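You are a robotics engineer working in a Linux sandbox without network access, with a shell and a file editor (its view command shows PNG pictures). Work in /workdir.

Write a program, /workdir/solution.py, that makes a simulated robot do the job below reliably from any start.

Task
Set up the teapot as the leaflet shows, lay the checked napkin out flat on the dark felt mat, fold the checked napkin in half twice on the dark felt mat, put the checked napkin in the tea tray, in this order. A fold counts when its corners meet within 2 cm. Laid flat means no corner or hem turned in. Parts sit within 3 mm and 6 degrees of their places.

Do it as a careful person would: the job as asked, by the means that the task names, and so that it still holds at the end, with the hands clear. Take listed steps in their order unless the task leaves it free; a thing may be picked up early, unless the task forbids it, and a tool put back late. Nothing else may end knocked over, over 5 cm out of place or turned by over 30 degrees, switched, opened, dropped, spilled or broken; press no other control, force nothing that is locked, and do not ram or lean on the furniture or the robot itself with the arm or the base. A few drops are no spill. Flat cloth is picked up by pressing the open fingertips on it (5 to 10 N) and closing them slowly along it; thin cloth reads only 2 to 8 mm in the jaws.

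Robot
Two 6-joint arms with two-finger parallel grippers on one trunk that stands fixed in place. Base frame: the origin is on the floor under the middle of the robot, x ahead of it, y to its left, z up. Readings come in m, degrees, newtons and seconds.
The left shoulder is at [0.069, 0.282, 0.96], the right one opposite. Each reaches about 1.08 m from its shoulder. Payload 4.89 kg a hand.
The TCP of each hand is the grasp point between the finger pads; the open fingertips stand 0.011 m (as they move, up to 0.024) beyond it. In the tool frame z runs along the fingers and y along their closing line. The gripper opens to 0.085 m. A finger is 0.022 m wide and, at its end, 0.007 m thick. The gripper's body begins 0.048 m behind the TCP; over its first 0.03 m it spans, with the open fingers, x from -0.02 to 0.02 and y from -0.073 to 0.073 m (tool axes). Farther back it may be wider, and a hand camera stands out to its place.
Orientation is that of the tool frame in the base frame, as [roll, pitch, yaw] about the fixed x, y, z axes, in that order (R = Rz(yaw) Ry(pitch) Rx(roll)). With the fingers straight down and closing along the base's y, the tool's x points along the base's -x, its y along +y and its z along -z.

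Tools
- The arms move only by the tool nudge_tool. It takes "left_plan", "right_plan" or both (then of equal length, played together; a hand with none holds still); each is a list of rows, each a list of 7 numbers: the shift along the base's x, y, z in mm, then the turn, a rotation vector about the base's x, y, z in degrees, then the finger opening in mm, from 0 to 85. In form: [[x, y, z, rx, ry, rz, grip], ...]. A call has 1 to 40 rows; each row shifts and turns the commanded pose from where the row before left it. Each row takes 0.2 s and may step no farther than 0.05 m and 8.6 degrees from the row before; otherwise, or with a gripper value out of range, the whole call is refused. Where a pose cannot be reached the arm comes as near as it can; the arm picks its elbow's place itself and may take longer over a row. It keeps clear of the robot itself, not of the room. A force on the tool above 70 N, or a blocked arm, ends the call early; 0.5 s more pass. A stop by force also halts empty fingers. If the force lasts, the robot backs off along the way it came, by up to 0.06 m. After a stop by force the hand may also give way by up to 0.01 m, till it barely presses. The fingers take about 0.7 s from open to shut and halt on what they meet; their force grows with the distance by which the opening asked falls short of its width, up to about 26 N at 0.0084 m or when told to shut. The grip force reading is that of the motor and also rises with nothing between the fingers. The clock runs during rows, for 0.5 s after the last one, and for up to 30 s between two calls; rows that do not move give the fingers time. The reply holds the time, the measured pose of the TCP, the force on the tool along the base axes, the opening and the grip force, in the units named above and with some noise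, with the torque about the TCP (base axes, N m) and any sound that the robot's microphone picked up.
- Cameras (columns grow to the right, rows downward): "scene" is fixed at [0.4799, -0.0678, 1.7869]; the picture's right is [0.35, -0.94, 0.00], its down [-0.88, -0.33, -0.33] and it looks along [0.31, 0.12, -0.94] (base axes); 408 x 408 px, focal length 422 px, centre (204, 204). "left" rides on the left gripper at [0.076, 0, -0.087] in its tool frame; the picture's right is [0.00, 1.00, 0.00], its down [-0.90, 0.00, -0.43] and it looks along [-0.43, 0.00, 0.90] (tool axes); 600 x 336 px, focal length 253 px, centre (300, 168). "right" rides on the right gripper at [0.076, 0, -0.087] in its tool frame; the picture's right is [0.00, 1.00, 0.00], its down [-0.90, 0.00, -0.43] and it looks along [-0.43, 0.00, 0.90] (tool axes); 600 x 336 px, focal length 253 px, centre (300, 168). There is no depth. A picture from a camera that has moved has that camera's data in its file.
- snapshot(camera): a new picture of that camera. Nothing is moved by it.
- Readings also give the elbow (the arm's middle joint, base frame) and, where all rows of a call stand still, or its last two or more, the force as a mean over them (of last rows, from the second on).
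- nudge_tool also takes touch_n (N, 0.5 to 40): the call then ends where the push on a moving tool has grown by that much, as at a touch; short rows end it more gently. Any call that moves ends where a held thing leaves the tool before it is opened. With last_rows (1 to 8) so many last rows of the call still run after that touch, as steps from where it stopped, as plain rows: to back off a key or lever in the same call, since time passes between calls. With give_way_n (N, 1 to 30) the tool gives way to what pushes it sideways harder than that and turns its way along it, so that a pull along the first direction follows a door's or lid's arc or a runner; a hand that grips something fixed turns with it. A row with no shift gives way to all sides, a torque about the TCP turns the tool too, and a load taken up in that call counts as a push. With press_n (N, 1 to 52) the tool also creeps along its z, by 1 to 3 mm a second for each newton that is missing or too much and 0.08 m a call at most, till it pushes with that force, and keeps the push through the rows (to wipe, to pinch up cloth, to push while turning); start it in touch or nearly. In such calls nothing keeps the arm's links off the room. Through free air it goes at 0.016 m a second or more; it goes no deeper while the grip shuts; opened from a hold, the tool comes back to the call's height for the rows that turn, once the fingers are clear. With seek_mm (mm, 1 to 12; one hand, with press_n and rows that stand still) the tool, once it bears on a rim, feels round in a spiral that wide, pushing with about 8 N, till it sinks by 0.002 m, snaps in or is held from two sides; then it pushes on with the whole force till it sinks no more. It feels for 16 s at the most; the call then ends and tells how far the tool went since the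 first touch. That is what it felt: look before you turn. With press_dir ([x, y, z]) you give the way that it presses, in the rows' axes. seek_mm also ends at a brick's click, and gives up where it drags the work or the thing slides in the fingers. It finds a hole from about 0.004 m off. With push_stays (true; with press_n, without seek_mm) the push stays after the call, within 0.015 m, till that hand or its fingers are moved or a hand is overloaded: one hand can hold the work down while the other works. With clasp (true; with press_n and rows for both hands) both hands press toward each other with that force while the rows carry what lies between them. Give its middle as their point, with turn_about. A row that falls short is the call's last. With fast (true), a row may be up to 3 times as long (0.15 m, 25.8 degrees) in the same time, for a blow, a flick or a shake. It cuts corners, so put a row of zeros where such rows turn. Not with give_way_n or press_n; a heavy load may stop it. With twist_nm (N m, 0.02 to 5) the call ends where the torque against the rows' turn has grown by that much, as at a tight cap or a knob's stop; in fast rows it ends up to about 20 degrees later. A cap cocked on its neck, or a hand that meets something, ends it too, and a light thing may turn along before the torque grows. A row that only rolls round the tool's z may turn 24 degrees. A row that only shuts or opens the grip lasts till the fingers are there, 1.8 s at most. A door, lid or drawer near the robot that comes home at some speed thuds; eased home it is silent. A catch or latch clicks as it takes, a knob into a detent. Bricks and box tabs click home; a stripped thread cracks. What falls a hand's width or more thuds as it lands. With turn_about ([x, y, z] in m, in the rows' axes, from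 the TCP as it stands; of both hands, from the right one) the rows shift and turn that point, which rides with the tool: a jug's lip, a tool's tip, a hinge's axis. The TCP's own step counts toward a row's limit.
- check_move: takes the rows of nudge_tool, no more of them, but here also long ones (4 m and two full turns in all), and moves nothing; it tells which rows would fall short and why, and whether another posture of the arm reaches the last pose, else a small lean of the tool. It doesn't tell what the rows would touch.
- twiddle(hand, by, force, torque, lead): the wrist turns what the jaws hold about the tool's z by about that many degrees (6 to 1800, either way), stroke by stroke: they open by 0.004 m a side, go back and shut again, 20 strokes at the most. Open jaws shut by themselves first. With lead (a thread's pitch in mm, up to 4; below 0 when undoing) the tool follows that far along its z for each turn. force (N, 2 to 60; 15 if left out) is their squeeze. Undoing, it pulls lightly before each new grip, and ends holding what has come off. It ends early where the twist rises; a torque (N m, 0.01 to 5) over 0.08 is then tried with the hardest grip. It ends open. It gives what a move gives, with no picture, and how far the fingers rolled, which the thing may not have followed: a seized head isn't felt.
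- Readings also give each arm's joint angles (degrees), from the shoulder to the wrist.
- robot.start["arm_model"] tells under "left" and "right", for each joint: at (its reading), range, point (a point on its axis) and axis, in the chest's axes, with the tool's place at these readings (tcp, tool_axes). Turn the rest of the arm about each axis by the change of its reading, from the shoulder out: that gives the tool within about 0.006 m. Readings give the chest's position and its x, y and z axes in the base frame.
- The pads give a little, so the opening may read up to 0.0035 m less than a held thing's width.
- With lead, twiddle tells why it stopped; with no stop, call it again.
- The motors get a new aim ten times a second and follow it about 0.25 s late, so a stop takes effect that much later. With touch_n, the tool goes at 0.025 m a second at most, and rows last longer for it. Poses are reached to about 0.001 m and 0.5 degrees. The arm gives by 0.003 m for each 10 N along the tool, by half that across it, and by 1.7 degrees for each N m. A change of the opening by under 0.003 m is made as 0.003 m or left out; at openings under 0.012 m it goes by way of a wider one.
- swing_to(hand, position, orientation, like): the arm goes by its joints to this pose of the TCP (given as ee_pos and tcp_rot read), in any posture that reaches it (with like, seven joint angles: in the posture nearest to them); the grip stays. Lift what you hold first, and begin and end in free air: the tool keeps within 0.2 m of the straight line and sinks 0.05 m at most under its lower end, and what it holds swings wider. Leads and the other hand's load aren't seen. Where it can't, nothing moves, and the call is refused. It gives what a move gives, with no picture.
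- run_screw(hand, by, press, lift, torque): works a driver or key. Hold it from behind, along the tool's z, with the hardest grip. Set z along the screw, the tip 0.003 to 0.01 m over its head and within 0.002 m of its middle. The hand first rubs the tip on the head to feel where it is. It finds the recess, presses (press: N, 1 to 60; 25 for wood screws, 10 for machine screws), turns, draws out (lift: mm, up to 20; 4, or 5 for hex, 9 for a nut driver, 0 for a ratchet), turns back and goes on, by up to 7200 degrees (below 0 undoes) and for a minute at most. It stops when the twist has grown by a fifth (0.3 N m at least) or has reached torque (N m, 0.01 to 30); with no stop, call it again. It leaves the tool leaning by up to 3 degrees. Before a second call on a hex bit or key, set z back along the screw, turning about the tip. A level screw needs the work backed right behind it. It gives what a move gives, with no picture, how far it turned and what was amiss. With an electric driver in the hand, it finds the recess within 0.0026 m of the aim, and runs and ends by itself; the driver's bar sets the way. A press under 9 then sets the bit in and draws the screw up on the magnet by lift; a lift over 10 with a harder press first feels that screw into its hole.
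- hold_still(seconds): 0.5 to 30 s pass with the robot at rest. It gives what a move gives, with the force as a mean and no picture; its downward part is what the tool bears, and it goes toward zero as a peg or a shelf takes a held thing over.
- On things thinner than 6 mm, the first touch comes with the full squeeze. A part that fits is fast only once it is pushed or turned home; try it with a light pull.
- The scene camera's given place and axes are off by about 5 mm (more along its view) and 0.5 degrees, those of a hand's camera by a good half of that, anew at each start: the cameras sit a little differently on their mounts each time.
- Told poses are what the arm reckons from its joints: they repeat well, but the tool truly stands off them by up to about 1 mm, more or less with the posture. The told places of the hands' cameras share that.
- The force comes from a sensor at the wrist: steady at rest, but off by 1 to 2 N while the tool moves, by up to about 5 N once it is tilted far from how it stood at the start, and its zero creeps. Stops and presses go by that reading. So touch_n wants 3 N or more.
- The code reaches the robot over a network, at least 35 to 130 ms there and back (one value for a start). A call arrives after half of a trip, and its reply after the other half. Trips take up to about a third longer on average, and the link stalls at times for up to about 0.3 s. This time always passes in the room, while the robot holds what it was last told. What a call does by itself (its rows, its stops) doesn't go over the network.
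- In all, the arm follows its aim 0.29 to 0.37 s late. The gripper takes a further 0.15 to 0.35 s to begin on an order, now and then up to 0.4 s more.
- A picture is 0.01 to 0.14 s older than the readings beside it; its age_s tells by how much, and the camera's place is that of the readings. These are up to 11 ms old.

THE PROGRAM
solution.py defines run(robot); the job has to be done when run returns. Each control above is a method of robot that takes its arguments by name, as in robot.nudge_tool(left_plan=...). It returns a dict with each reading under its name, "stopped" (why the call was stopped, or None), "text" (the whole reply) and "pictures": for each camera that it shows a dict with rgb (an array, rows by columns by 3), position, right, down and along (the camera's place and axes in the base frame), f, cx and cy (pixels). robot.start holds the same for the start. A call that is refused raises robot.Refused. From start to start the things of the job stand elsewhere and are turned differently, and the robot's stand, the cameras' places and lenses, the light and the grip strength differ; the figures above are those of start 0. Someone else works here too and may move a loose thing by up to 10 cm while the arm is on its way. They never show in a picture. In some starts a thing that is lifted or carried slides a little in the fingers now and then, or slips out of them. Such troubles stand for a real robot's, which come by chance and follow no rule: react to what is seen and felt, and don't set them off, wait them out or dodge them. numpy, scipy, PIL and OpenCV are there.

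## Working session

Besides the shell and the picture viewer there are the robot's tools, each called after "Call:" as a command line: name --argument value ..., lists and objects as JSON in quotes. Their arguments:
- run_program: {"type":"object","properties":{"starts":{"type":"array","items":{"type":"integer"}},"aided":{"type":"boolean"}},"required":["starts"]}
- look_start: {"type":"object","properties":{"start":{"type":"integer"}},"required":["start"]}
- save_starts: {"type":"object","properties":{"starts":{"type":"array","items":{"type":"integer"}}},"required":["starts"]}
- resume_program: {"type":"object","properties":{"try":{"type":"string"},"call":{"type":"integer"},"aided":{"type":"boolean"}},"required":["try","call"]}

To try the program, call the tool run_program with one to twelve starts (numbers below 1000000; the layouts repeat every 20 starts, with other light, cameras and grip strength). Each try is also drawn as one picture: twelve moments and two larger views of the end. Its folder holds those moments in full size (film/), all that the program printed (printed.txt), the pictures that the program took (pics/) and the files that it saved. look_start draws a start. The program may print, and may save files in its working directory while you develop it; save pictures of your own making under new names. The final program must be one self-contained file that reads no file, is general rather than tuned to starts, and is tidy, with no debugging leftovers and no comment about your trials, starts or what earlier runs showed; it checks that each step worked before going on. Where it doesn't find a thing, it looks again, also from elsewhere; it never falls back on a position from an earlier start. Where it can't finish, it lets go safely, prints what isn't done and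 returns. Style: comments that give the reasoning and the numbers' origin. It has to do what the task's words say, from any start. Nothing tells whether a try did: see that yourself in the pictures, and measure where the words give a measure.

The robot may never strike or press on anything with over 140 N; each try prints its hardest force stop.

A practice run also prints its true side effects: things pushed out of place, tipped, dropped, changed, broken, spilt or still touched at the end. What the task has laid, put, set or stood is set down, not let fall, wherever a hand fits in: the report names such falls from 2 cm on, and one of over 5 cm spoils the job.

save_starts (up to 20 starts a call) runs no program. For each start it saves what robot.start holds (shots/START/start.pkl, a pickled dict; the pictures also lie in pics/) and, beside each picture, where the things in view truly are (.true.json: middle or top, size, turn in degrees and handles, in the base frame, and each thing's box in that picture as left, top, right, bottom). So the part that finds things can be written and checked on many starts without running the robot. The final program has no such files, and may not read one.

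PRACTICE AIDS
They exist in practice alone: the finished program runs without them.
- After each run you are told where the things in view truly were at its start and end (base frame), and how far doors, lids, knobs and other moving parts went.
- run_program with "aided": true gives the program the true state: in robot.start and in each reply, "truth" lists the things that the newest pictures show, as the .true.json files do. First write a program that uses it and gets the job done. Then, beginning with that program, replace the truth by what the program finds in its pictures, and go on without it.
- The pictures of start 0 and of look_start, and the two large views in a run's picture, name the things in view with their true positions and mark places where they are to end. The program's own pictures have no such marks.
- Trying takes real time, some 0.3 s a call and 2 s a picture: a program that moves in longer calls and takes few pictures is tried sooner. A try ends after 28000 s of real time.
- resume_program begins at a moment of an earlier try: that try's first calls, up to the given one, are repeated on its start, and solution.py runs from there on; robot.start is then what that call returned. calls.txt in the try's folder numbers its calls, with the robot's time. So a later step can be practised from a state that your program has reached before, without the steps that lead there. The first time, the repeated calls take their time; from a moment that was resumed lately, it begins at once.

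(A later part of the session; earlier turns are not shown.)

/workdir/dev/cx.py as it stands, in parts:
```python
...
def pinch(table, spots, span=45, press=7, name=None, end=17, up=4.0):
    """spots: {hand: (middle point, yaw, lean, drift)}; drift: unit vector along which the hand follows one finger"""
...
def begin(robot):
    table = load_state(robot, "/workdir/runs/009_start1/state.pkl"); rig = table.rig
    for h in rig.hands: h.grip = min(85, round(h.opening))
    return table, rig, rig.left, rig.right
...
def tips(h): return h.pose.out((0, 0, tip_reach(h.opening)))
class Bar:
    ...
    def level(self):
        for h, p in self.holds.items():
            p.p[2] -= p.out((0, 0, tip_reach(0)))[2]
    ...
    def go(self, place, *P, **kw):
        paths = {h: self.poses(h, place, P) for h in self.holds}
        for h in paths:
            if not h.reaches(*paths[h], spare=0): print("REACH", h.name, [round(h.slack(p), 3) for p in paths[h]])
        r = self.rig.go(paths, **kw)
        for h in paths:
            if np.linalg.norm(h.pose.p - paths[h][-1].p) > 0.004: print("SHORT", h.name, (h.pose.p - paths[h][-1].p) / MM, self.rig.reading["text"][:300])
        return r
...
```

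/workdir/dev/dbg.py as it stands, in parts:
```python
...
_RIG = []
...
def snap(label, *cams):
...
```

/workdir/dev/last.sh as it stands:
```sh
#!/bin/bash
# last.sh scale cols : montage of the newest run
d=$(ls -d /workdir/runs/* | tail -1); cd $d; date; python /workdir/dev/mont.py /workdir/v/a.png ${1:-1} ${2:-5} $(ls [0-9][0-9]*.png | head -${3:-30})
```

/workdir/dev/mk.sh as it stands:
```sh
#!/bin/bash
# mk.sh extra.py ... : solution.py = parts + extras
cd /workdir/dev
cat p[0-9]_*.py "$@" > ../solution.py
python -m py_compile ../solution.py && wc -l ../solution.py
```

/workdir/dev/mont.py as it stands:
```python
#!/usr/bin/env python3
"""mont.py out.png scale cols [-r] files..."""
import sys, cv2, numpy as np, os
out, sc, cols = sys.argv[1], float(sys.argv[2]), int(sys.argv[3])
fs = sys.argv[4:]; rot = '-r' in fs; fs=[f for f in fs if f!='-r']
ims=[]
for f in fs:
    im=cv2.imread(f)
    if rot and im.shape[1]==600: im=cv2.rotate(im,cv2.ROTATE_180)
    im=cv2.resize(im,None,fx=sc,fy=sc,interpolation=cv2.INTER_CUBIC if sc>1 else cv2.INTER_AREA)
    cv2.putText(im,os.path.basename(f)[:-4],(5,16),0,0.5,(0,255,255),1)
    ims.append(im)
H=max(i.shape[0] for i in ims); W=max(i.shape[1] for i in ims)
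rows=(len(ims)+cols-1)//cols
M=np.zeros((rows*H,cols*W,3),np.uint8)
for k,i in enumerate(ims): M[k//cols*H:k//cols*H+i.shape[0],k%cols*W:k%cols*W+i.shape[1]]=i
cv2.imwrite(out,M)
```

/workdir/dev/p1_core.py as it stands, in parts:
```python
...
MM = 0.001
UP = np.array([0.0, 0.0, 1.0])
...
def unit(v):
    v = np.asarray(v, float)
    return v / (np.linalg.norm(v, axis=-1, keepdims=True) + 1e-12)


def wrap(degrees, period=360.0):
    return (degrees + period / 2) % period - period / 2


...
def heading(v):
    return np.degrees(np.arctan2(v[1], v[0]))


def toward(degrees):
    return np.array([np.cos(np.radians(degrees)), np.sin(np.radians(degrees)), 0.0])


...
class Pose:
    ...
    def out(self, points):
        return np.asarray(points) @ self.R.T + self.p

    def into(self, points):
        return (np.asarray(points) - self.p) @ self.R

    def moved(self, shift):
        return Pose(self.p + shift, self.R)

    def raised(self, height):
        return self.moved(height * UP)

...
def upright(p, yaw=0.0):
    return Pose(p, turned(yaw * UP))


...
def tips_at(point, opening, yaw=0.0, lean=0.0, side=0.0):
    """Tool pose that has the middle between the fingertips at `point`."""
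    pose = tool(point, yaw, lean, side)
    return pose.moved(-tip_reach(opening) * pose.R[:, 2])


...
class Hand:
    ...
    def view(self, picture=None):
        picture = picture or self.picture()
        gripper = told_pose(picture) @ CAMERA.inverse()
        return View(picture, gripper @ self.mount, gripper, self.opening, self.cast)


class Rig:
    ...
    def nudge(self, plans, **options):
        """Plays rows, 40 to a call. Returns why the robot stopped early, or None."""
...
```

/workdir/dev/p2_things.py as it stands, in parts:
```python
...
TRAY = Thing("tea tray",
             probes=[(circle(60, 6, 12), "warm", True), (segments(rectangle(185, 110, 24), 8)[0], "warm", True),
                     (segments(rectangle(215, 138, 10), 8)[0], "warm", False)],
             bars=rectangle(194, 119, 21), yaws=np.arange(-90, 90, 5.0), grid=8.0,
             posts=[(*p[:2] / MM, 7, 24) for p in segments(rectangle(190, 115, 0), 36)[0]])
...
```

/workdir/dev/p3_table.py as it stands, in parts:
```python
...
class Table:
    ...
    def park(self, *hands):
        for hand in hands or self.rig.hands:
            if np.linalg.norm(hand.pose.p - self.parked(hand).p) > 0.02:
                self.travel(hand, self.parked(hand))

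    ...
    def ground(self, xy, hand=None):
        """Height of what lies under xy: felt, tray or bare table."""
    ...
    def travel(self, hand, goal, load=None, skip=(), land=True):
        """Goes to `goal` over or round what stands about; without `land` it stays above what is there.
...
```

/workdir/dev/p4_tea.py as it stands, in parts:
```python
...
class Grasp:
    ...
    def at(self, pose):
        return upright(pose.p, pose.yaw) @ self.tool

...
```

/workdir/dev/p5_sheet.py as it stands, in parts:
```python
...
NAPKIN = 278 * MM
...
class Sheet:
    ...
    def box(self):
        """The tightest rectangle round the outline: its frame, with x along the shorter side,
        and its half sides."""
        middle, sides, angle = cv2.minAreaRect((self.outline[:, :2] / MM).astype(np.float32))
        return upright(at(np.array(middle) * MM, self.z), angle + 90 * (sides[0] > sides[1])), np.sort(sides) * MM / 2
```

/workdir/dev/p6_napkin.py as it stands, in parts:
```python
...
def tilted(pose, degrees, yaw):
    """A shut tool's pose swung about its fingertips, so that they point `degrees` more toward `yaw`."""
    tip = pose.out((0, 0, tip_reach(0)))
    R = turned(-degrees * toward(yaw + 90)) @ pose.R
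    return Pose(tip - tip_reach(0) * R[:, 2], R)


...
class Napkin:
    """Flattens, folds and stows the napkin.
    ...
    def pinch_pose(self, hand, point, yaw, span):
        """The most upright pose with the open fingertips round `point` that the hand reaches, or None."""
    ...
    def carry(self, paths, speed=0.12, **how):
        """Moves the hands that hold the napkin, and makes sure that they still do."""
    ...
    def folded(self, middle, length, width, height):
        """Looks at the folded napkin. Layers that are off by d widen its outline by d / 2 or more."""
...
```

View /workdir/v/a.png

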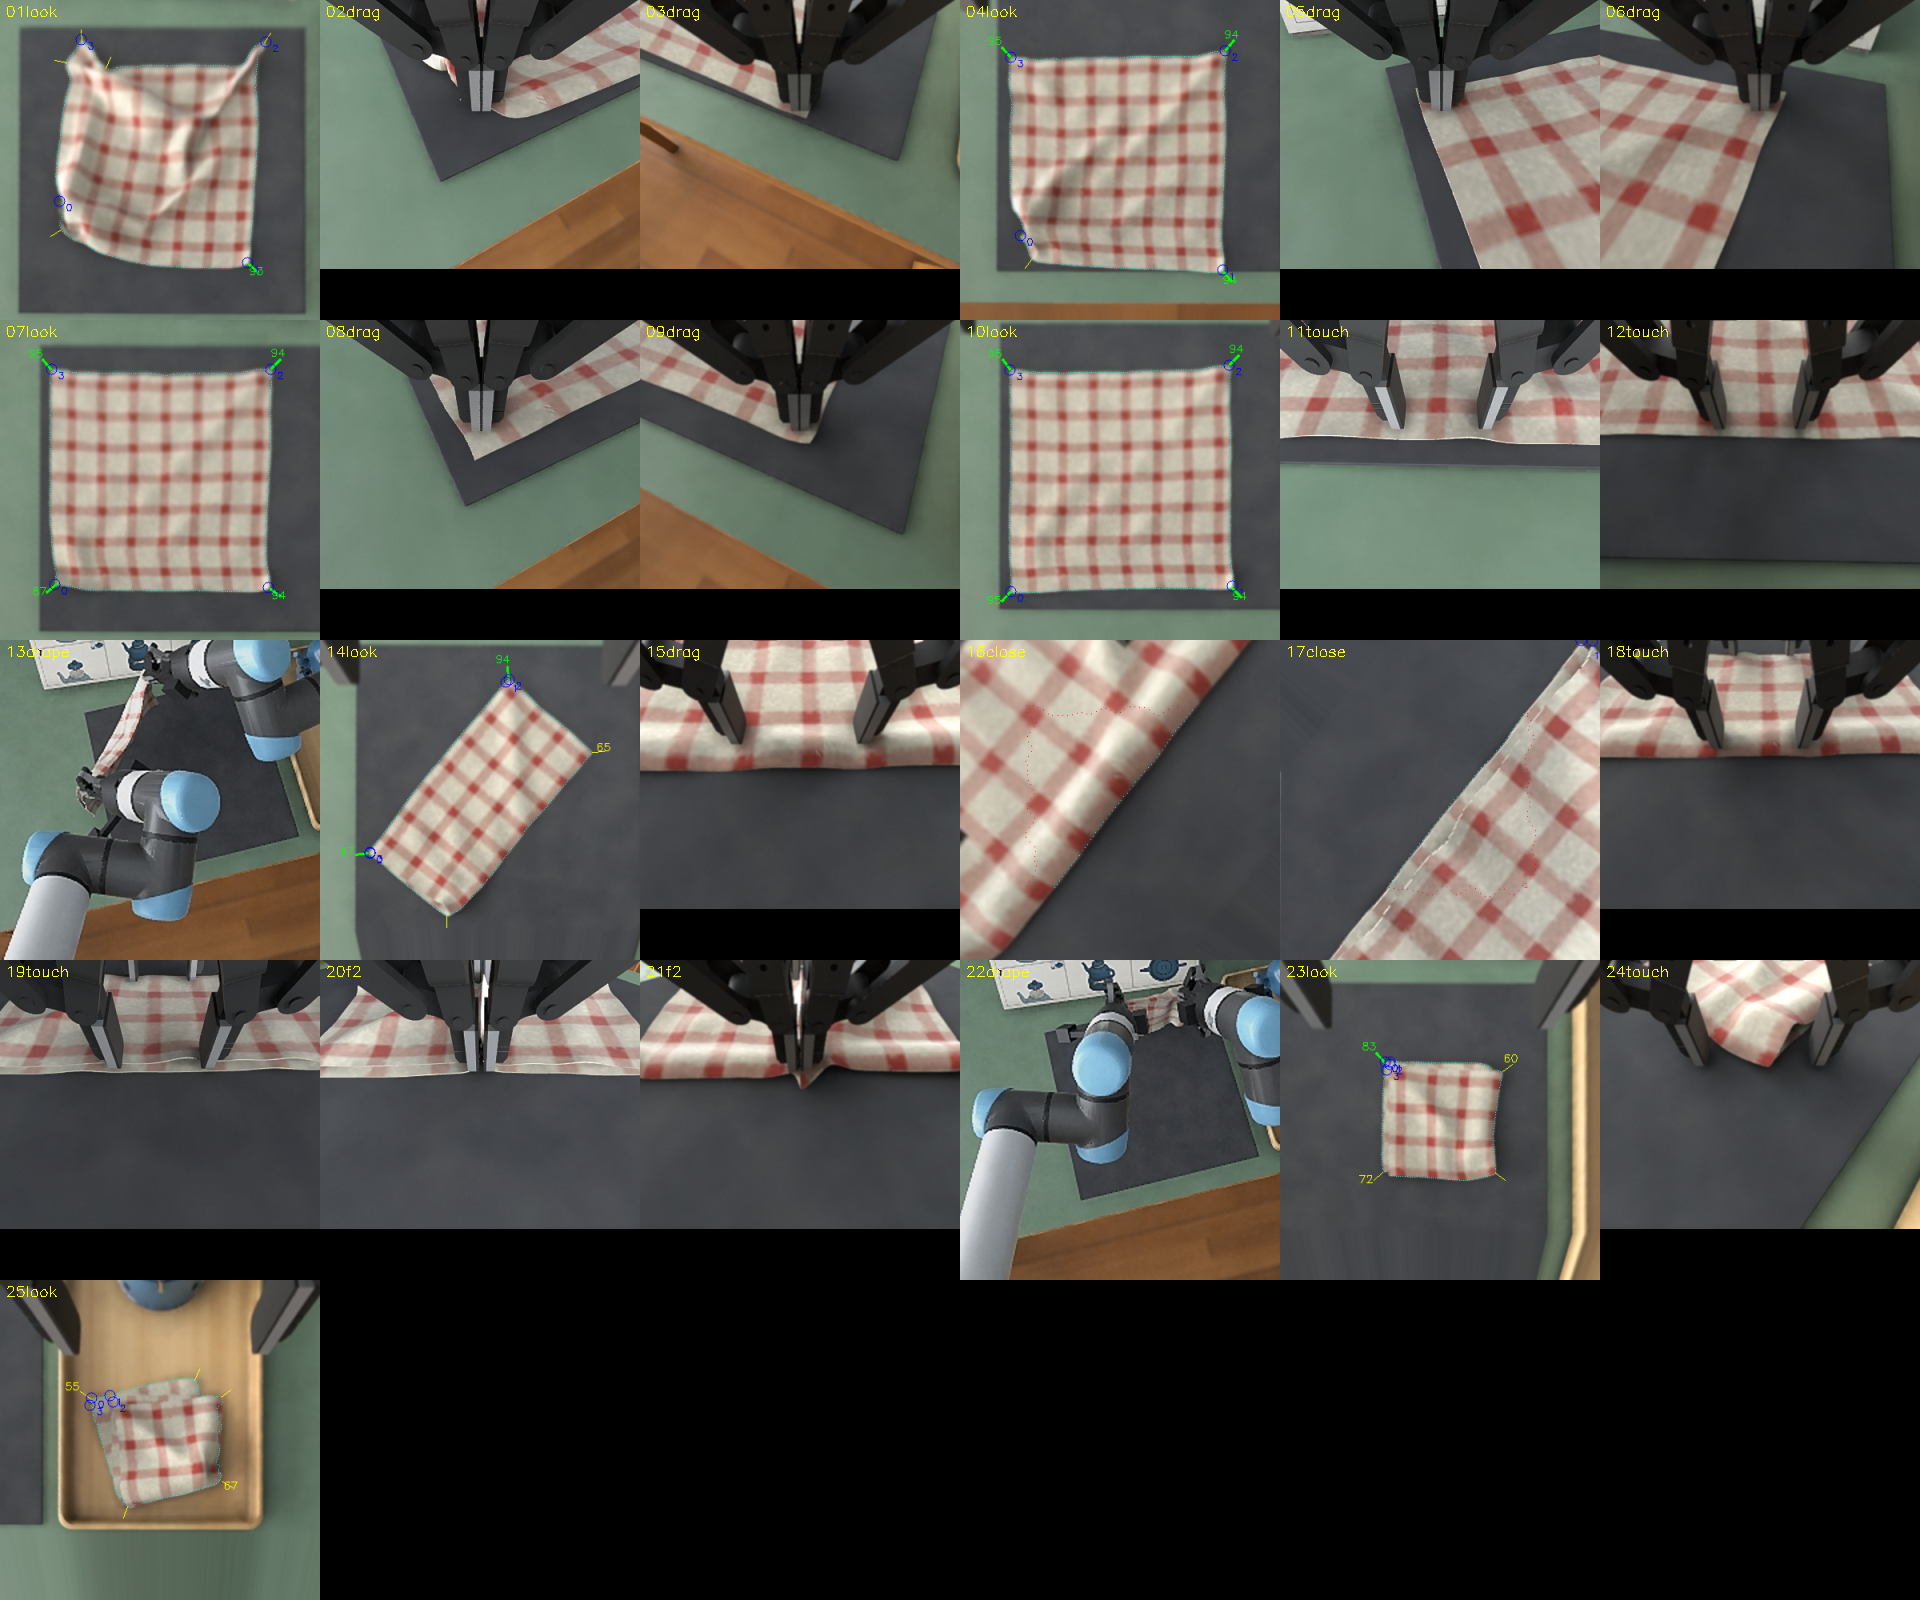

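```bash
cd /workdir/runs; cat 040_start1/printed.txt | cut -c1-250; ls 040_start1; tail -22 049_start1/calls.txt; cat ../dev/c26.py | head -40
```

```text
01drape t 621.8 open 0.38 K [[781, 98, 746], [777, 100, 744], [935, -23, 751], [923, -9, 744]] tips [[843, 21, 801], [787, -50, 801]] w [2.8, 2.0]
02drape t 626.3 open 0.11 K [[951, -7, 773], [976, -11, 765], [992, -14, 769], [981, -4, 791]] tips [[958, -26, 892], [958, -116, 891]] w [2.8, 2.0]
03drape t 630.6 open 0.25 K [[897, -5, 745], [909, -9, 747], [909, -14, 752], [889, -6, 745]] tips [[778, -27, 753], [778, -115, 752]] w [3.1, 2.0]
04look t 644.6 open 0.26 top 0.768 K [[897, -5, 745], [909, -9, 747], [909, -14, 752], [890, -6, 745]] near 7.0 all 22.0
[0.1421 0.1526] 0.25352992907959643
shut [('right', 1.7, 20.8)]
05stow t 666.0 open 0.21 top 0.826 K [[802, -260, 748], [806, -262, 750], [810, -266, 755], [790, -267, 748]] near 14.0 all 21.0
06look t 677.7 open 0.25 top 0.779 K [[821, -302, 749], [823, -306, 750], [825, -312, 756], [807, -303, 748]] near 14.0 all 22.0
folded? [0.1432 0.1455] 0.239 94.348 [ 0.7596 -0.3752  0.7465]
01drape.png
02drape.png
03drape.png
04look.pkl
04look.png
05stow.pkl
05stow.png
06look.pkl
06look.png
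calls.txt
film
film.png
pics
printed.txt
solution.py
329 584.5 s nudge_tool
330 586.2 s nudge_tool
331 587.3 s nudge_tool
332 591.3 s nudge_tool
333 595.2 s nudge_tool
334 596.4 s nudge_tool
335 596.4 s snapshot
336 598.7 s nudge_tool
337 600.2 s nudge_tool
338 601.3 s nudge_tool
339 602.9 s nudge_tool
340 602.9 s snapshot
341 605.5 s nudge_tool
342 606.7 s nudge_tool
343 608.2 s nudge_tool
344 614.5 s nudge_tool
345 617.0 s nudge_tool
346 619.9 s nudge_tool
347 621.5 s nudge_tool
348 623.8 s nudge_tool
349 624.9 s nudge_tool
350 625.0 s snapshot
def trial(n, inset, lean, span, press, lift=0.04):
    table, rig = n.table, n.rig; L, R = n.hands
    sheet = n.look(n.mat.p + (-0.015, 0.02, 0), 0.36)
    frame, half = sheet.box()
    across = frame.R[:, 0] * np.sign(frame.R[:, 0] @ toward(SLANT))
    edge = frame.p - half[0] * across
    R.grip = OPEN
    table.travel(R, tips_at(edge + 0.08 * UP, span, heading(across), lean))
    close = n.sheet(R.view(), edge, 0.12, R); seen("close", close)
    q = upright(edge, heading(across)).into(close.outline)
    q = q[(np.abs(q[:, 0]) < 0.02) & (np.abs(np.abs(q[:, 1]) - span * MM / 2 + 0.005) < 0.012)]
    print("edge", np.percentile(q[:, 0], [0, 50, 100]) / MM)
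    edge = edge + np.median(q[:, 0]) * across
    pose = tips_at(at(edge + inset * MM * across, table.level[R] + 11 * MM * np.sin(np.radians(lean))), span, heading(across), lean)
    n.pinch({R: pose}, span, press=press); snap("pinched", "right")
    low = R.pose
    n.carry({R: [low.raised(lift)]}, speed=0.06); snap("up", "right")
    n.carry({R: [low.raised(0.015)]}, speed=0.06); snap("down", "right")
    pose = tips_at(at(edge + 0.104 * across, table.level[L] + 0.01), 0, heading(-across), 20)
    L.set_grip(55)
    table.travel(L, backed(pose, 0.06).moved(0.1 * toward(90)))
    L.go(backed(pose, 0.06)); snap("b", "left")
    L.go(pose, speed=0.08, rest=1); snap("b", "left")
    rig.nudge({L: [[0] * 6 + [width] for width in range(49, 12, -6)]})
    L.grip = 0
    n.shut(L); snap("b", "left")
def run(robot):
    table, rig, L, R = begin(robot)
    n = Napkin(table); _RIG[:] = [None, rig]
    try:
        trial(n, 14, 12, 52, 4)
    except (Stuck, Setback) as e:
        print("STUCK", e)
```

```bash
cd /workdir/dev; cat > c35.py <<'EOF'
def run(robot):
    table, rig, L, R = begin(robot)
    n = Napkin(table); _RIG[:] = [None, rig]
    try:
        sheet = n.sheet(R.view(), n.mat.p, 0.35, R)
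        hand, tray = R, table.place[TRAY].p
        frame, half = sheet.box()
        corner = min((frame.out((x * half[0], y * half[1], 0)) for x in (1, -1) for y in (1, -1)), key=lambda p: p[0] + p[1])
        inward = unit(frame.p - corner)
        pose = n.pinch_pose(hand, corner + 0.022 * inward, heading(inward), 66)
        table.park(L)
        table.travel(hand, pose.raised(0.08))
        n.pinch({hand: pose}, 66, press=4); snap("p", "right")
        def stop(x, y, height, yaw):
            return tips_at(at(tray + (x, y, 0), table.ground(tray, hand) + height), 0, yaw, 20)
        for p in (hand.pose.moved(0.04 * UP - 0.02 * inward), stop(-0.07, 0.115, 0.05, 65), stop(-0.065, 0.03, 0.05, 75), stop(-0.06, -0.05, 0.05, 85), stop(-0.075, -0.065, 0.035, 70), stop(-0.133, -0.063, 0.007, 45)):
            n.carry({hand: [p]}, speed=0.06); snap("s", "right", "scene")
    except (Stuck, Setback) as e:
        print("STUCK", e)
EOF
./mk.sh dbg.py cx.py c35.py
```

```text
2022 ../solution.py
```

Call:
resume_program --try "049_start1" --call 335 --aided true

```text
start 1: the program ran to its end; ended at 627 s after 29 calls; force stops 0; side effects: wj napkin is still touched; picture: runs/050_start1/film.png
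truly, at the start (base frame, m): tealight glass middle [0.716, -0.19, 0.749], turned 104.0 degrees; tealight middle [0.701, -0.1, 0.751], turned 128.0 degrees; warmer cross middle [0.724, 0.044, 0.75], turned -48.0 degrees; teapot middle [0.907, 0.044, 0.781], turned 112.0 degrees; tea infuser middle [0.791, -0.19, 0.773], turned -86.0 degrees; teapot lid middle [0.853, -0.113, 0.759], turned 176.0 degrees; checked napkin middle [0.797, 0.299, 0.758], its own corners [[0.742, 0.395, 0.757], [0.775, 0.283, 0.741], [0.828, 0.185, 0.741], [0.843, 0.395, 0.741]], 33% lying open; dark felt mat top [0.828, -0.03, 0.743], turned 180.0 degrees; tea tray top [0.843, -0.36, 0.746], turned 180.0 degrees; tea tray middle [0.843, -0.36, 0.752], turned -90.0 degrees
truly, at the end (base frame, m): tealight glass middle [0.97, -0.36, 0.758], turned 74.0 degrees; warmer cross middle [0.97, -0.361, 0.789], turned -90.0 degrees; teapot middle [0.97, -0.358, 0.834], turned -90.0 degrees; tea infuser middle [0.971, -0.359, 0.852], turned -100.0 degrees; teapot lid middle [0.972, -0.359, 0.891], turned 159.0 degrees; checked napkin middle [0.762, -0.363, 0.755], its own corners [[0.824, -0.29, 0.754], [0.823, -0.308, 0.75], [0.817, -0.308, 0.754], [0.821, -0.282, 0.747]], 25% lying open; dark felt mat top [0.828, -0.03, 0.743], turned 180.0 degrees; tea tray top [0.843, -0.36, 0.746], turned 180.0 degrees; tea tray middle [0.843, -0.36, 0.752], turned -90.0 degrees; tea warmer middle [0.971, -0.36, 0.768], turned -90.0 degrees
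01touch t 604.0 open 0.27 K [[906, -7, 744], [906, -14, 745], [901, -14, 749], [896, -9, 744]] tips [[420, 450, 986], [773, -133, 745]] w [15.7, 66.1]
shut [('right', 3.6, 3.0)]
02p t 612.8 open 0.25 K [[902, -9, 744], [901, -20, 745], [897, -18, 746], [895, -8, 744]] tips [[420, 450, 986], [773, -133, 746]] w [15.7, 3.6]
03s t 614.6 open 0.23 K [[878, -30, 745], [875, -46, 746], [871, -45, 747], [873, -26, 744]] tips [[420, 450, 986], [758, -146, 786]] w [15.7, 3.6]
05s t 617.5 open 0.21 K [[833, -106, 745], [837, -124, 746], [834, -125, 747], [828, -103, 744]] tips [[420, 450, 986], [772, -242, 794]] w [15.7, 3.6]
07s t 620.1 open 0.24 K [[811, -171, 745], [818, -188, 745], [814, -191, 747], [805, -168, 744]] tips [[420, 450, 986], [777, -327, 794]] w [15.7, 3.1]
09s t 622.5 open 0.22 K [[802, -261, 754], [811, -276, 750], [807, -280, 755], [795, -256, 747]] tips [[420, 450, 986], [782, -408, 795]] w [15.7, 3.1]
11s t 624.2 open 0.24 K [[808, -267, 754], [815, -284, 750], [810, -287, 755], [801, -262, 747]] tips [[420, 450, 986], [767, -423, 779]] w [15.7, 3.1]
13s t 626.4 open 0.25 K [[824, -290, 754], [823, -308, 750], [817, -308, 754], [821, -282, 747]] tips [[420, 450, 986], [709, -420, 752]] w [15.7, 3.6]
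```

```bash
/workdir/dev/last.sh 1 5 36
```

```text
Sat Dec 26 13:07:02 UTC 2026
```

View /workdir/v/a.png

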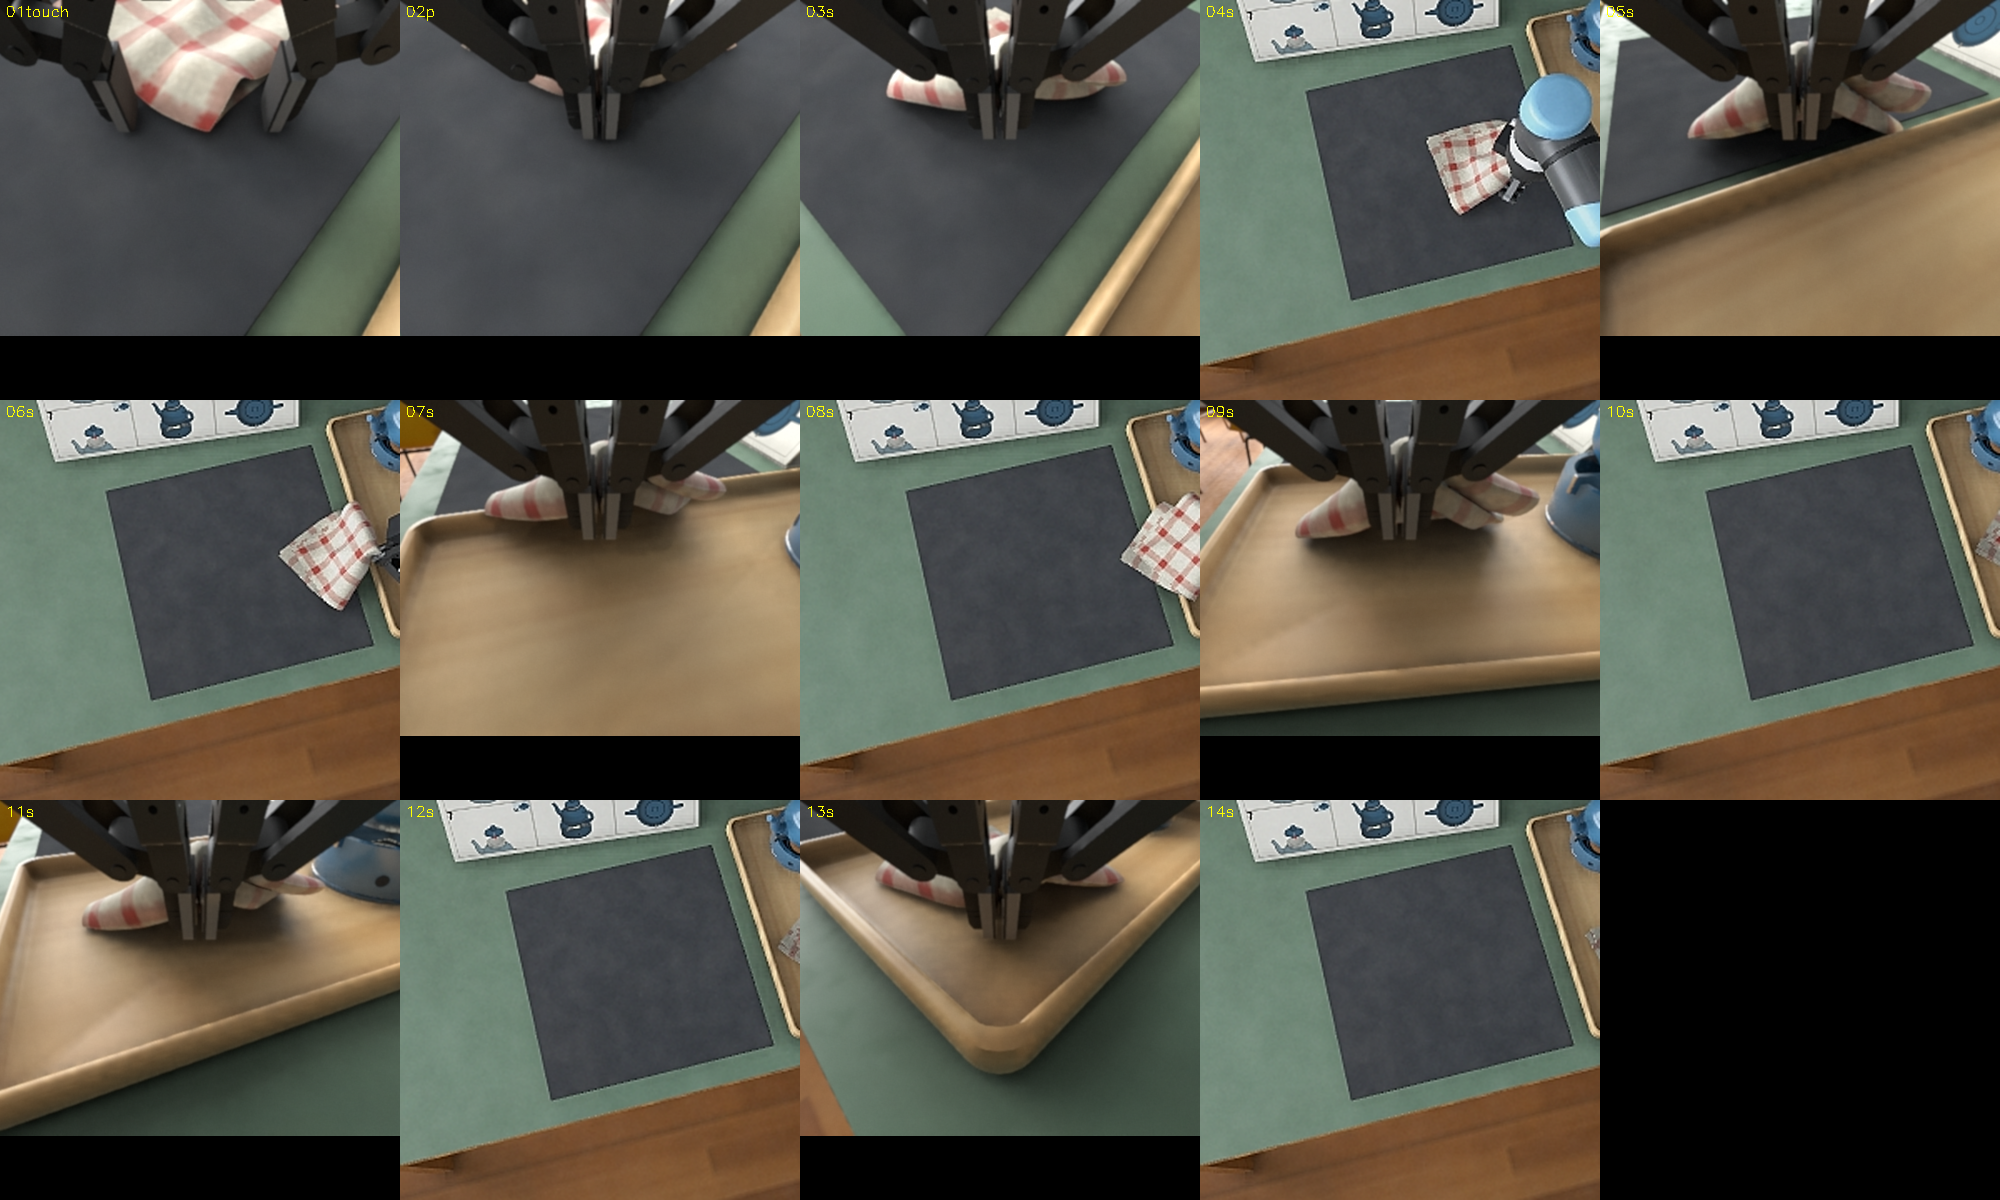

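```bash
cd /workdir/dev; cat > c36.py <<'EOF'
def run(robot):
    table, rig, L, R = begin(robot)
    n = Napkin(table); _RIG[:] = [None, rig]
    try:
        sheet = n.sheet(R.view(), n.mat.p, 0.35, R)
        hand, tray = R, table.place[TRAY].p
        frame, half = sheet.box()
        frame = upright(frame.p, wrap(frame.yaw, 90))
        x, y, _ = frame.into(sheet.outline).T
        edge = y[np.abs(x) < 0.015].min()
        span = 46
        point = frame.out((0, edge + (span / 2 - 8) * MM, 0))
        pose = tips_at(at(point, table.level[hand] + 1.7 * MM), span, frame.yaw, 0, 3)
        table.park(L)
        table.travel(hand, pose.raised(0.08))
        n.pinch({hand: pose}, span, press=6, still={hand: toward(90)}); snap("p", "right")
        def stop(x, y, height, yaw, side):
            return tips_at(at(tray + (x, y, 0), table.ground(tray, hand) + height), 0, yaw, 0, side)
        for p in (tilted(hand.pose, 15, 90).moved((0, -0.02, 0.035)), stop(-0.045, 0.11, 0.045, -8, 25), stop(-0.055, 0.02, 0.04, -5, 25), stop(-0.055, -0.03, 0.025, 0, 15), stop(-0.055, -0.045, 0.006, 0, 3)):
            n.carry({hand: [p]}, speed=0.06); snap("s", "right", "scene")
        rig.nudge({hand: [[0, -d / 2, 0, 0, 0, 0, w] for d, w in ((14, 14), (8, 22), (8, 30), (8, 38), (8, 46), (0, 46))]}); hand.grip = 46
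        snap("o", "right")
        hand.go(hand.pose.raised(0.06), speed=0.08)
        n.folded(tray + (-0.06, 0, 0), NAPKIN / 2, NAPKIN / 2, 0.28)
    except (Stuck, Setback) as e:
        print("STUCK", e)
EOF
./mk.sh dbg.py cx.py c36.py
```

```text
2029 ../solution.py
```

Call:
resume_program --try "049_start1" --call 335 --aided true

```text
start 1: the program ran to its end; ended at 636 s after 37 calls; force stops 0; side effects: none; picture: runs/051_start1/film.png
truly, at the start (base frame, m): tealight glass middle [0.716, -0.19, 0.749], turned 104.0 degrees; tealight middle [0.701, -0.1, 0.751], turned 128.0 degrees; warmer cross middle [0.724, 0.044, 0.75], turned -48.0 degrees; teapot middle [0.907, 0.044, 0.781], turned 112.0 degrees; tea infuser middle [0.791, -0.19, 0.773], turned -86.0 degrees; teapot lid middle [0.853, -0.113, 0.759], turned 176.0 degrees; checked napkin middle [0.797, 0.299, 0.758], its own corners [[0.742, 0.395, 0.757], [0.775, 0.283, 0.741], [0.828, 0.185, 0.741], [0.843, 0.395, 0.741]], 33% lying open; dark felt mat top [0.828, -0.03, 0.743], turned 180.0 degrees; tea tray top [0.843, -0.36, 0.746], turned 180.0 degrees; tea tray middle [0.843, -0.36, 0.752], turned -90.0 degrees
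truly, at the end (base frame, m): tealight glass middle [0.97, -0.36, 0.758], turned 75.0 degrees; warmer cross middle [0.97, -0.361, 0.789], turned -90.0 degrees; teapot middle [0.97, -0.358, 0.834], turned -90.0 degrees; tea infuser middle [0.971, -0.359, 0.852], turned -100.0 degrees; teapot lid middle [0.972, -0.359, 0.891], turned 159.0 degrees; checked napkin middle [0.776, -0.329, 0.752], its own corners [[0.766, -0.233, 0.793], [0.827, -0.271, 0.75], [0.848, -0.301, 0.751], [0.757, -0.223, 0.779]], 30% lying open; dark felt mat top [0.828, -0.03, 0.743], turned 180.0 degrees; tea tray top [0.843, -0.36, 0.746], turned 180.0 degrees; tea tray middle [0.843, -0.36, 0.752], turned -90.0 degrees; tea warmer middle [0.971, -0.36, 0.768], turned -90.0 degrees
01touch t 603.3 open 0.27 K [[906, -7, 744], [906, -14, 745], [901, -14, 749], [896, -9, 744]] tips [[420, 450, 986], [831, -129, 747]] w [15.7, 45.9]
shut [('right', 2.5, 20.8)]
02p t 609.7 open 0.26 K [[909, -4, 744], [909, -8, 745], [909, -24, 751], [898, -6, 744]] tips [[420, 450, 986], [833, -113, 751]] w [15.7, 2.5]
03s t 611.5 open 0.26 K [[900, -8, 751], [906, -31, 745], [908, -56, 750], [891, -7, 744]] tips [[420, 450, 986], [832, -135, 781]] w [15.7, 2.0]
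05s t 614.7 open 0.29 K [[830, -72, 752], [868, -142, 746], [874, -174, 746], [821, -73, 744]] tips [[420, 450, 986], [797, -247, 789]] w [15.7, 2.0]
07s t 617.4 open 0.29 K [[791, -152, 750], [843, -220, 760], [858, -254, 767], [781, -154, 744]] tips [[420, 450, 986], [786, -338, 785]] w [15.7, 2.0]
09s t 619.4 open 0.3 K [[775, -203, 764], [834, -263, 755], [853, -297, 750], [766, -208, 749]] tips [[420, 450, 986], [788, -388, 769]] w [15.7, 2.0]
11s t 620.8 open 0.29 K [[766, -232, 792], [826, -272, 750], [848, -303, 750], [757, -222, 778]] tips [[420, 451, 986], [787, -402, 754]] w [15.7, 2.0]
13o t 622.9 open 0.3 K [[766, -233, 793], [827, -271, 750], [848, -301, 751], [757, -223, 779]] tips [[420, 450, 986], [786, -425, 753]] w [15.7, 45.9]
14look t 626.9 open 0.3 top 0.793 K [[766, -233, 793], [827, -271, 750], [848, -301, 751], [757, -223, 779]] near 37.0 all 123.0
15look t 635.8 open 0.3 top 0.793 K [[766, -233, 793], [827, -271, 750], [848, -301, 751], [757, -223, 779]] near 37.0 all 123.0
folded? [0.2044 0.2354] 0.306 80.718 [ 0.7525 -0.3164  0.7465]
STUCK the corners do not meet
```

```bash
/workdir/dev/last.sh 1 5 36
```

```text
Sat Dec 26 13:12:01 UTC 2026
```

View /workdir/v/a.png

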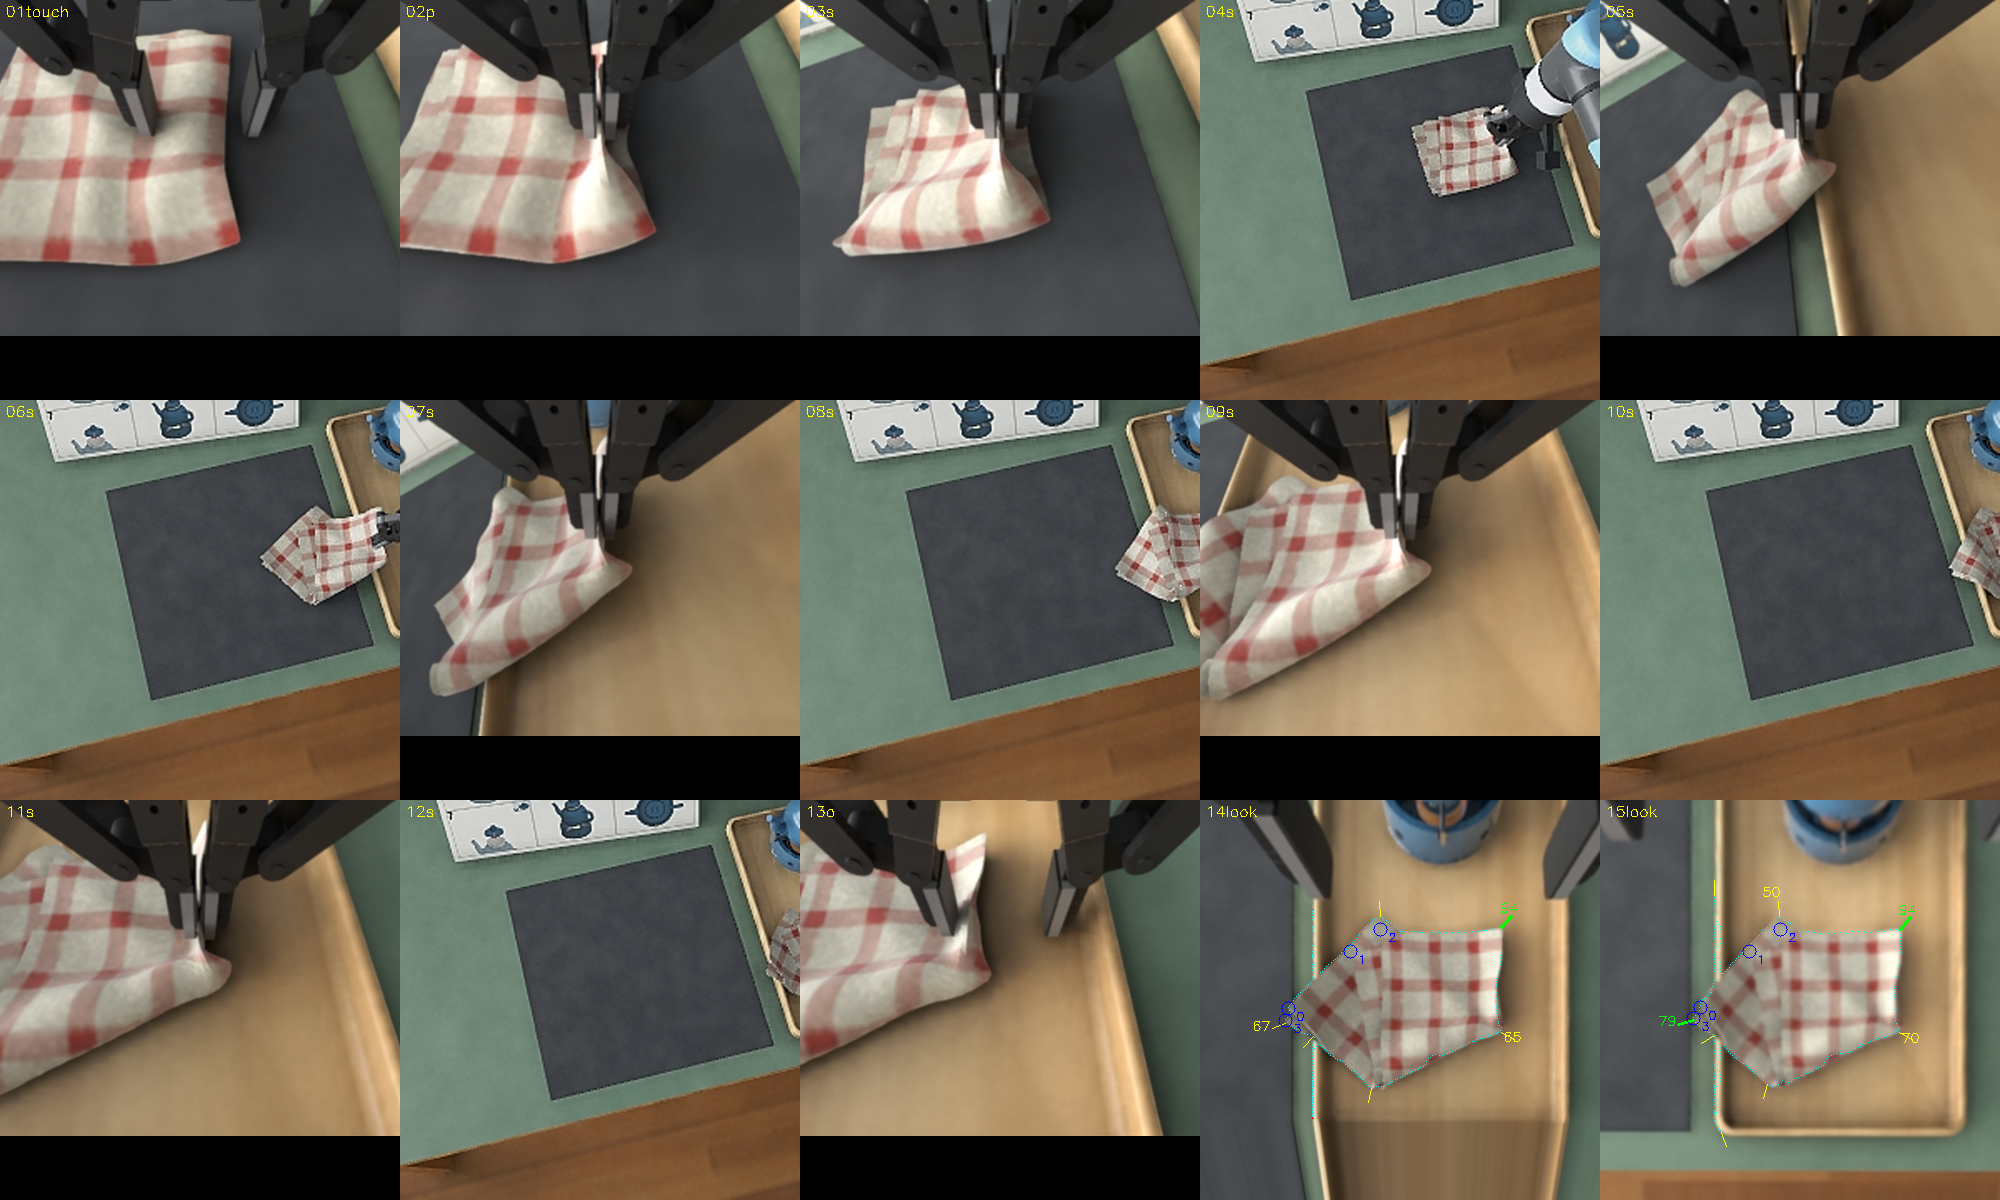

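```bash
cd /workdir/dev; cat > c36.py <<'EOF'
def run(robot):
    table, rig, L, R = begin(robot)
    n = Napkin(table); _RIG[:] = [None, rig]
    try:
        sheet = n.sheet(R.view(), n.mat.p, 0.35, R)
        hand, tray = R, table.place[TRAY].p
        frame, half = sheet.box()
        frame = upright(frame.p, wrap(frame.yaw, 90))
        x, y, _ = frame.into(sheet.outline).T
        edge = x[np.abs(y) < 0.015].min()
        span = 42
        point = frame.out((edge + (span / 2 - 8) * MM, 0, 0))
        pose = tips_at(at(point, table.level[hand] + 2.5 * MM), span, frame.yaw - 90, 0, 8)
        table.park(L)
        table.travel(hand, pose.raised(0.08))
        n.pinch({hand: pose}, span, press=5, still={hand: toward(0)}); snap("p", "right")
        p0 = tips(hand)
        def stop(p, height, yaw, side):
            return tips_at(at(p, table.ground(tray, hand) + height), 0, yaw - 90, 0, side)
        for p in (stop(p0 + (-0.025, -0.01, 0), 0.025, 8, 25), stop(p0 + (-0.05, -0.05, 0), 0.03, 35, 25), stop(tray + (-0.105, 0.13, 0), 0.04, 75, 25),
                  stop(tray + (-0.085, 0.03, 0), 0.04, 90, 25), stop(tray + (-0.08, -0.025, 0), 0.025, 92, 15), stop(tray + (-0.08, -0.045, 0), 0.006, 92, 3)):
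            n.carry({hand: [p]}, speed=0.06); snap("s", "right", "scene")
        rig.nudge({hand: [[0, -d / 2, 0, 0, 0, 0, w] for d, w in ((14, 14), (8, 22), (8, 30), (8, 38), (8, 46), (0, 46))]}); hand.grip = 46
        snap("o", "right")
        hand.go(hand.pose.raised(0.06), speed=0.08)
        n.folded(tray + (-0.06, 0, 0), NAPKIN / 2, NAPKIN / 2, 0.28)
    except (Stuck, Setback) as e:
        print("STUCK", e)
EOF
./mk.sh dbg.py cx.py c36.py
```

```text
2031 ../solution.py
```

Call:
resume_program --try "049_start1" --call 335 --aided true

```text
start 1: the program ran to its end; ended at 635 s after 35 calls; force stops 0; side effects: none; picture: runs/052_start1/film.png
truly, at the start (base frame, m): tealight glass middle [0.716, -0.19, 0.749], turned 104.0 degrees; tealight middle [0.701, -0.1, 0.751], turned 128.0 degrees; warmer cross middle [0.724, 0.044, 0.75], turned -48.0 degrees; teapot middle [0.907, 0.044, 0.781], turned 112.0 degrees; tea infuser middle [0.791, -0.19, 0.773], turned -86.0 degrees; teapot lid middle [0.853, -0.113, 0.759], turned 176.0 degrees; checked napkin middle [0.797, 0.299, 0.758], its own corners [[0.742, 0.395, 0.757], [0.775, 0.283, 0.741], [0.828, 0.185, 0.741], [0.843, 0.395, 0.741]], 33% lying open; dark felt mat top [0.828, -0.03, 0.743], turned 180.0 degrees; tea tray top [0.843, -0.36, 0.746], turned 180.0 degrees; tea tray middle [0.843, -0.36, 0.752], turned -90.0 degrees
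truly, at the end (base frame, m): tealight glass middle [0.97, -0.36, 0.758], turned 75.0 degrees; tealight middle [0.97, -0.36, 0.764], turned 105.0 degrees; warmer cross middle [0.97, -0.361, 0.789], turned -90.0 degrees; teapot middle [0.97, -0.358, 0.834], turned -90.0 degrees; tea infuser middle [0.971, -0.359, 0.852], turned -100.0 degrees; teapot lid middle [0.972, -0.359, 0.891], turned 159.0 degrees; checked napkin middle [0.755, -0.351, 0.749], its own corners [[0.686, -0.286, 0.747], [0.694, -0.283, 0.748], [0.682, -0.309, 0.755], [0.685, -0.288, 0.747]], 26% lying open; dark felt mat top [0.828, -0.03, 0.743], turned 180.0 degrees; tea tray top [0.843, -0.36, 0.746], turned 180.0 degrees; tea tray middle [0.843, -0.36, 0.752], turned -90.0 degrees; tea warmer middle [0.971, -0.36, 0.768], turned -90.0 degrees
01touch t 605.5 open 0.27 K [[906, -7, 744], [906, -14, 745], [901, -14, 748], [896, -9, 744]] tips [[420, 450, 986], [773, -75, 748]] w [15.7, 42.0]
shut [('right', 2.8, 4.0)]
02p t 615.9 open 0.25 K [[906, -6, 744], [907, -13, 745], [890, -10, 753], [897, -8, 744]] tips [[420, 450, 986], [787, -76, 748]] w [15.7, 2.8]
03s t 617.7 open 0.24 K [[866, 1, 744], [868, -7, 745], [845, -1, 746], [861, 0, 744]] tips [[420, 450, 986], [762, -86, 770]] w [15.7, 2.8]
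05s t 619.8 open 0.24 K [[794, -4, 744], [799, -9, 745], [774, -13, 746], [790, -6, 744]] tips [[420, 450, 986], [737, -125, 774]] w [15.7, 2.8]
07s t 622.6 open 0.24 K [[698, -103, 744], [705, -104, 745], [688, -124, 746], [696, -108, 744]] tips [[420, 450, 986], [736, -228, 785]] w [16.0, 2.8]
09s t 625.5 open 0.24 K [[683, -217, 752], [692, -215, 752], [679, -236, 767], [682, -219, 753]] tips [[420, 450, 986], [756, -328, 785]] w [16.0, 2.8]
11s t 627.5 open 0.24 K [[683, -273, 747], [691, -270, 748], [680, -297, 752], [682, -276, 747]] tips [[420, 450, 986], [762, -383, 770]] w [16.0, 2.8]
13s t 629.1 open 0.25 K [[686, -286, 747], [694, -283, 748], [682, -309, 753], [685, -288, 747]] tips [[420, 451, 986], [761, -402, 751]] w [16.0, 2.8]
15o t 631.2 open 0.26 K [[686, -286, 747], [694, -283, 748], [682, -309, 755], [685, -288, 747]] tips [[420, 450, 986], [762, -425, 752]] w [16.0, 45.6]
16look t 635.2 open 0.26 top 0.768 K [[686, -286, 747], [694, -283, 748], [682, -309, 755], [685, -288, 747]] near 23.0 all 29.0
folded? [0.1448 0.1471] 0.248 5.556 [ 0.7563 -0.35    0.7465]
```

```bash
/workdir/dev/last.sh 0.8 6 36
```

```text
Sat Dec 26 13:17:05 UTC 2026
```

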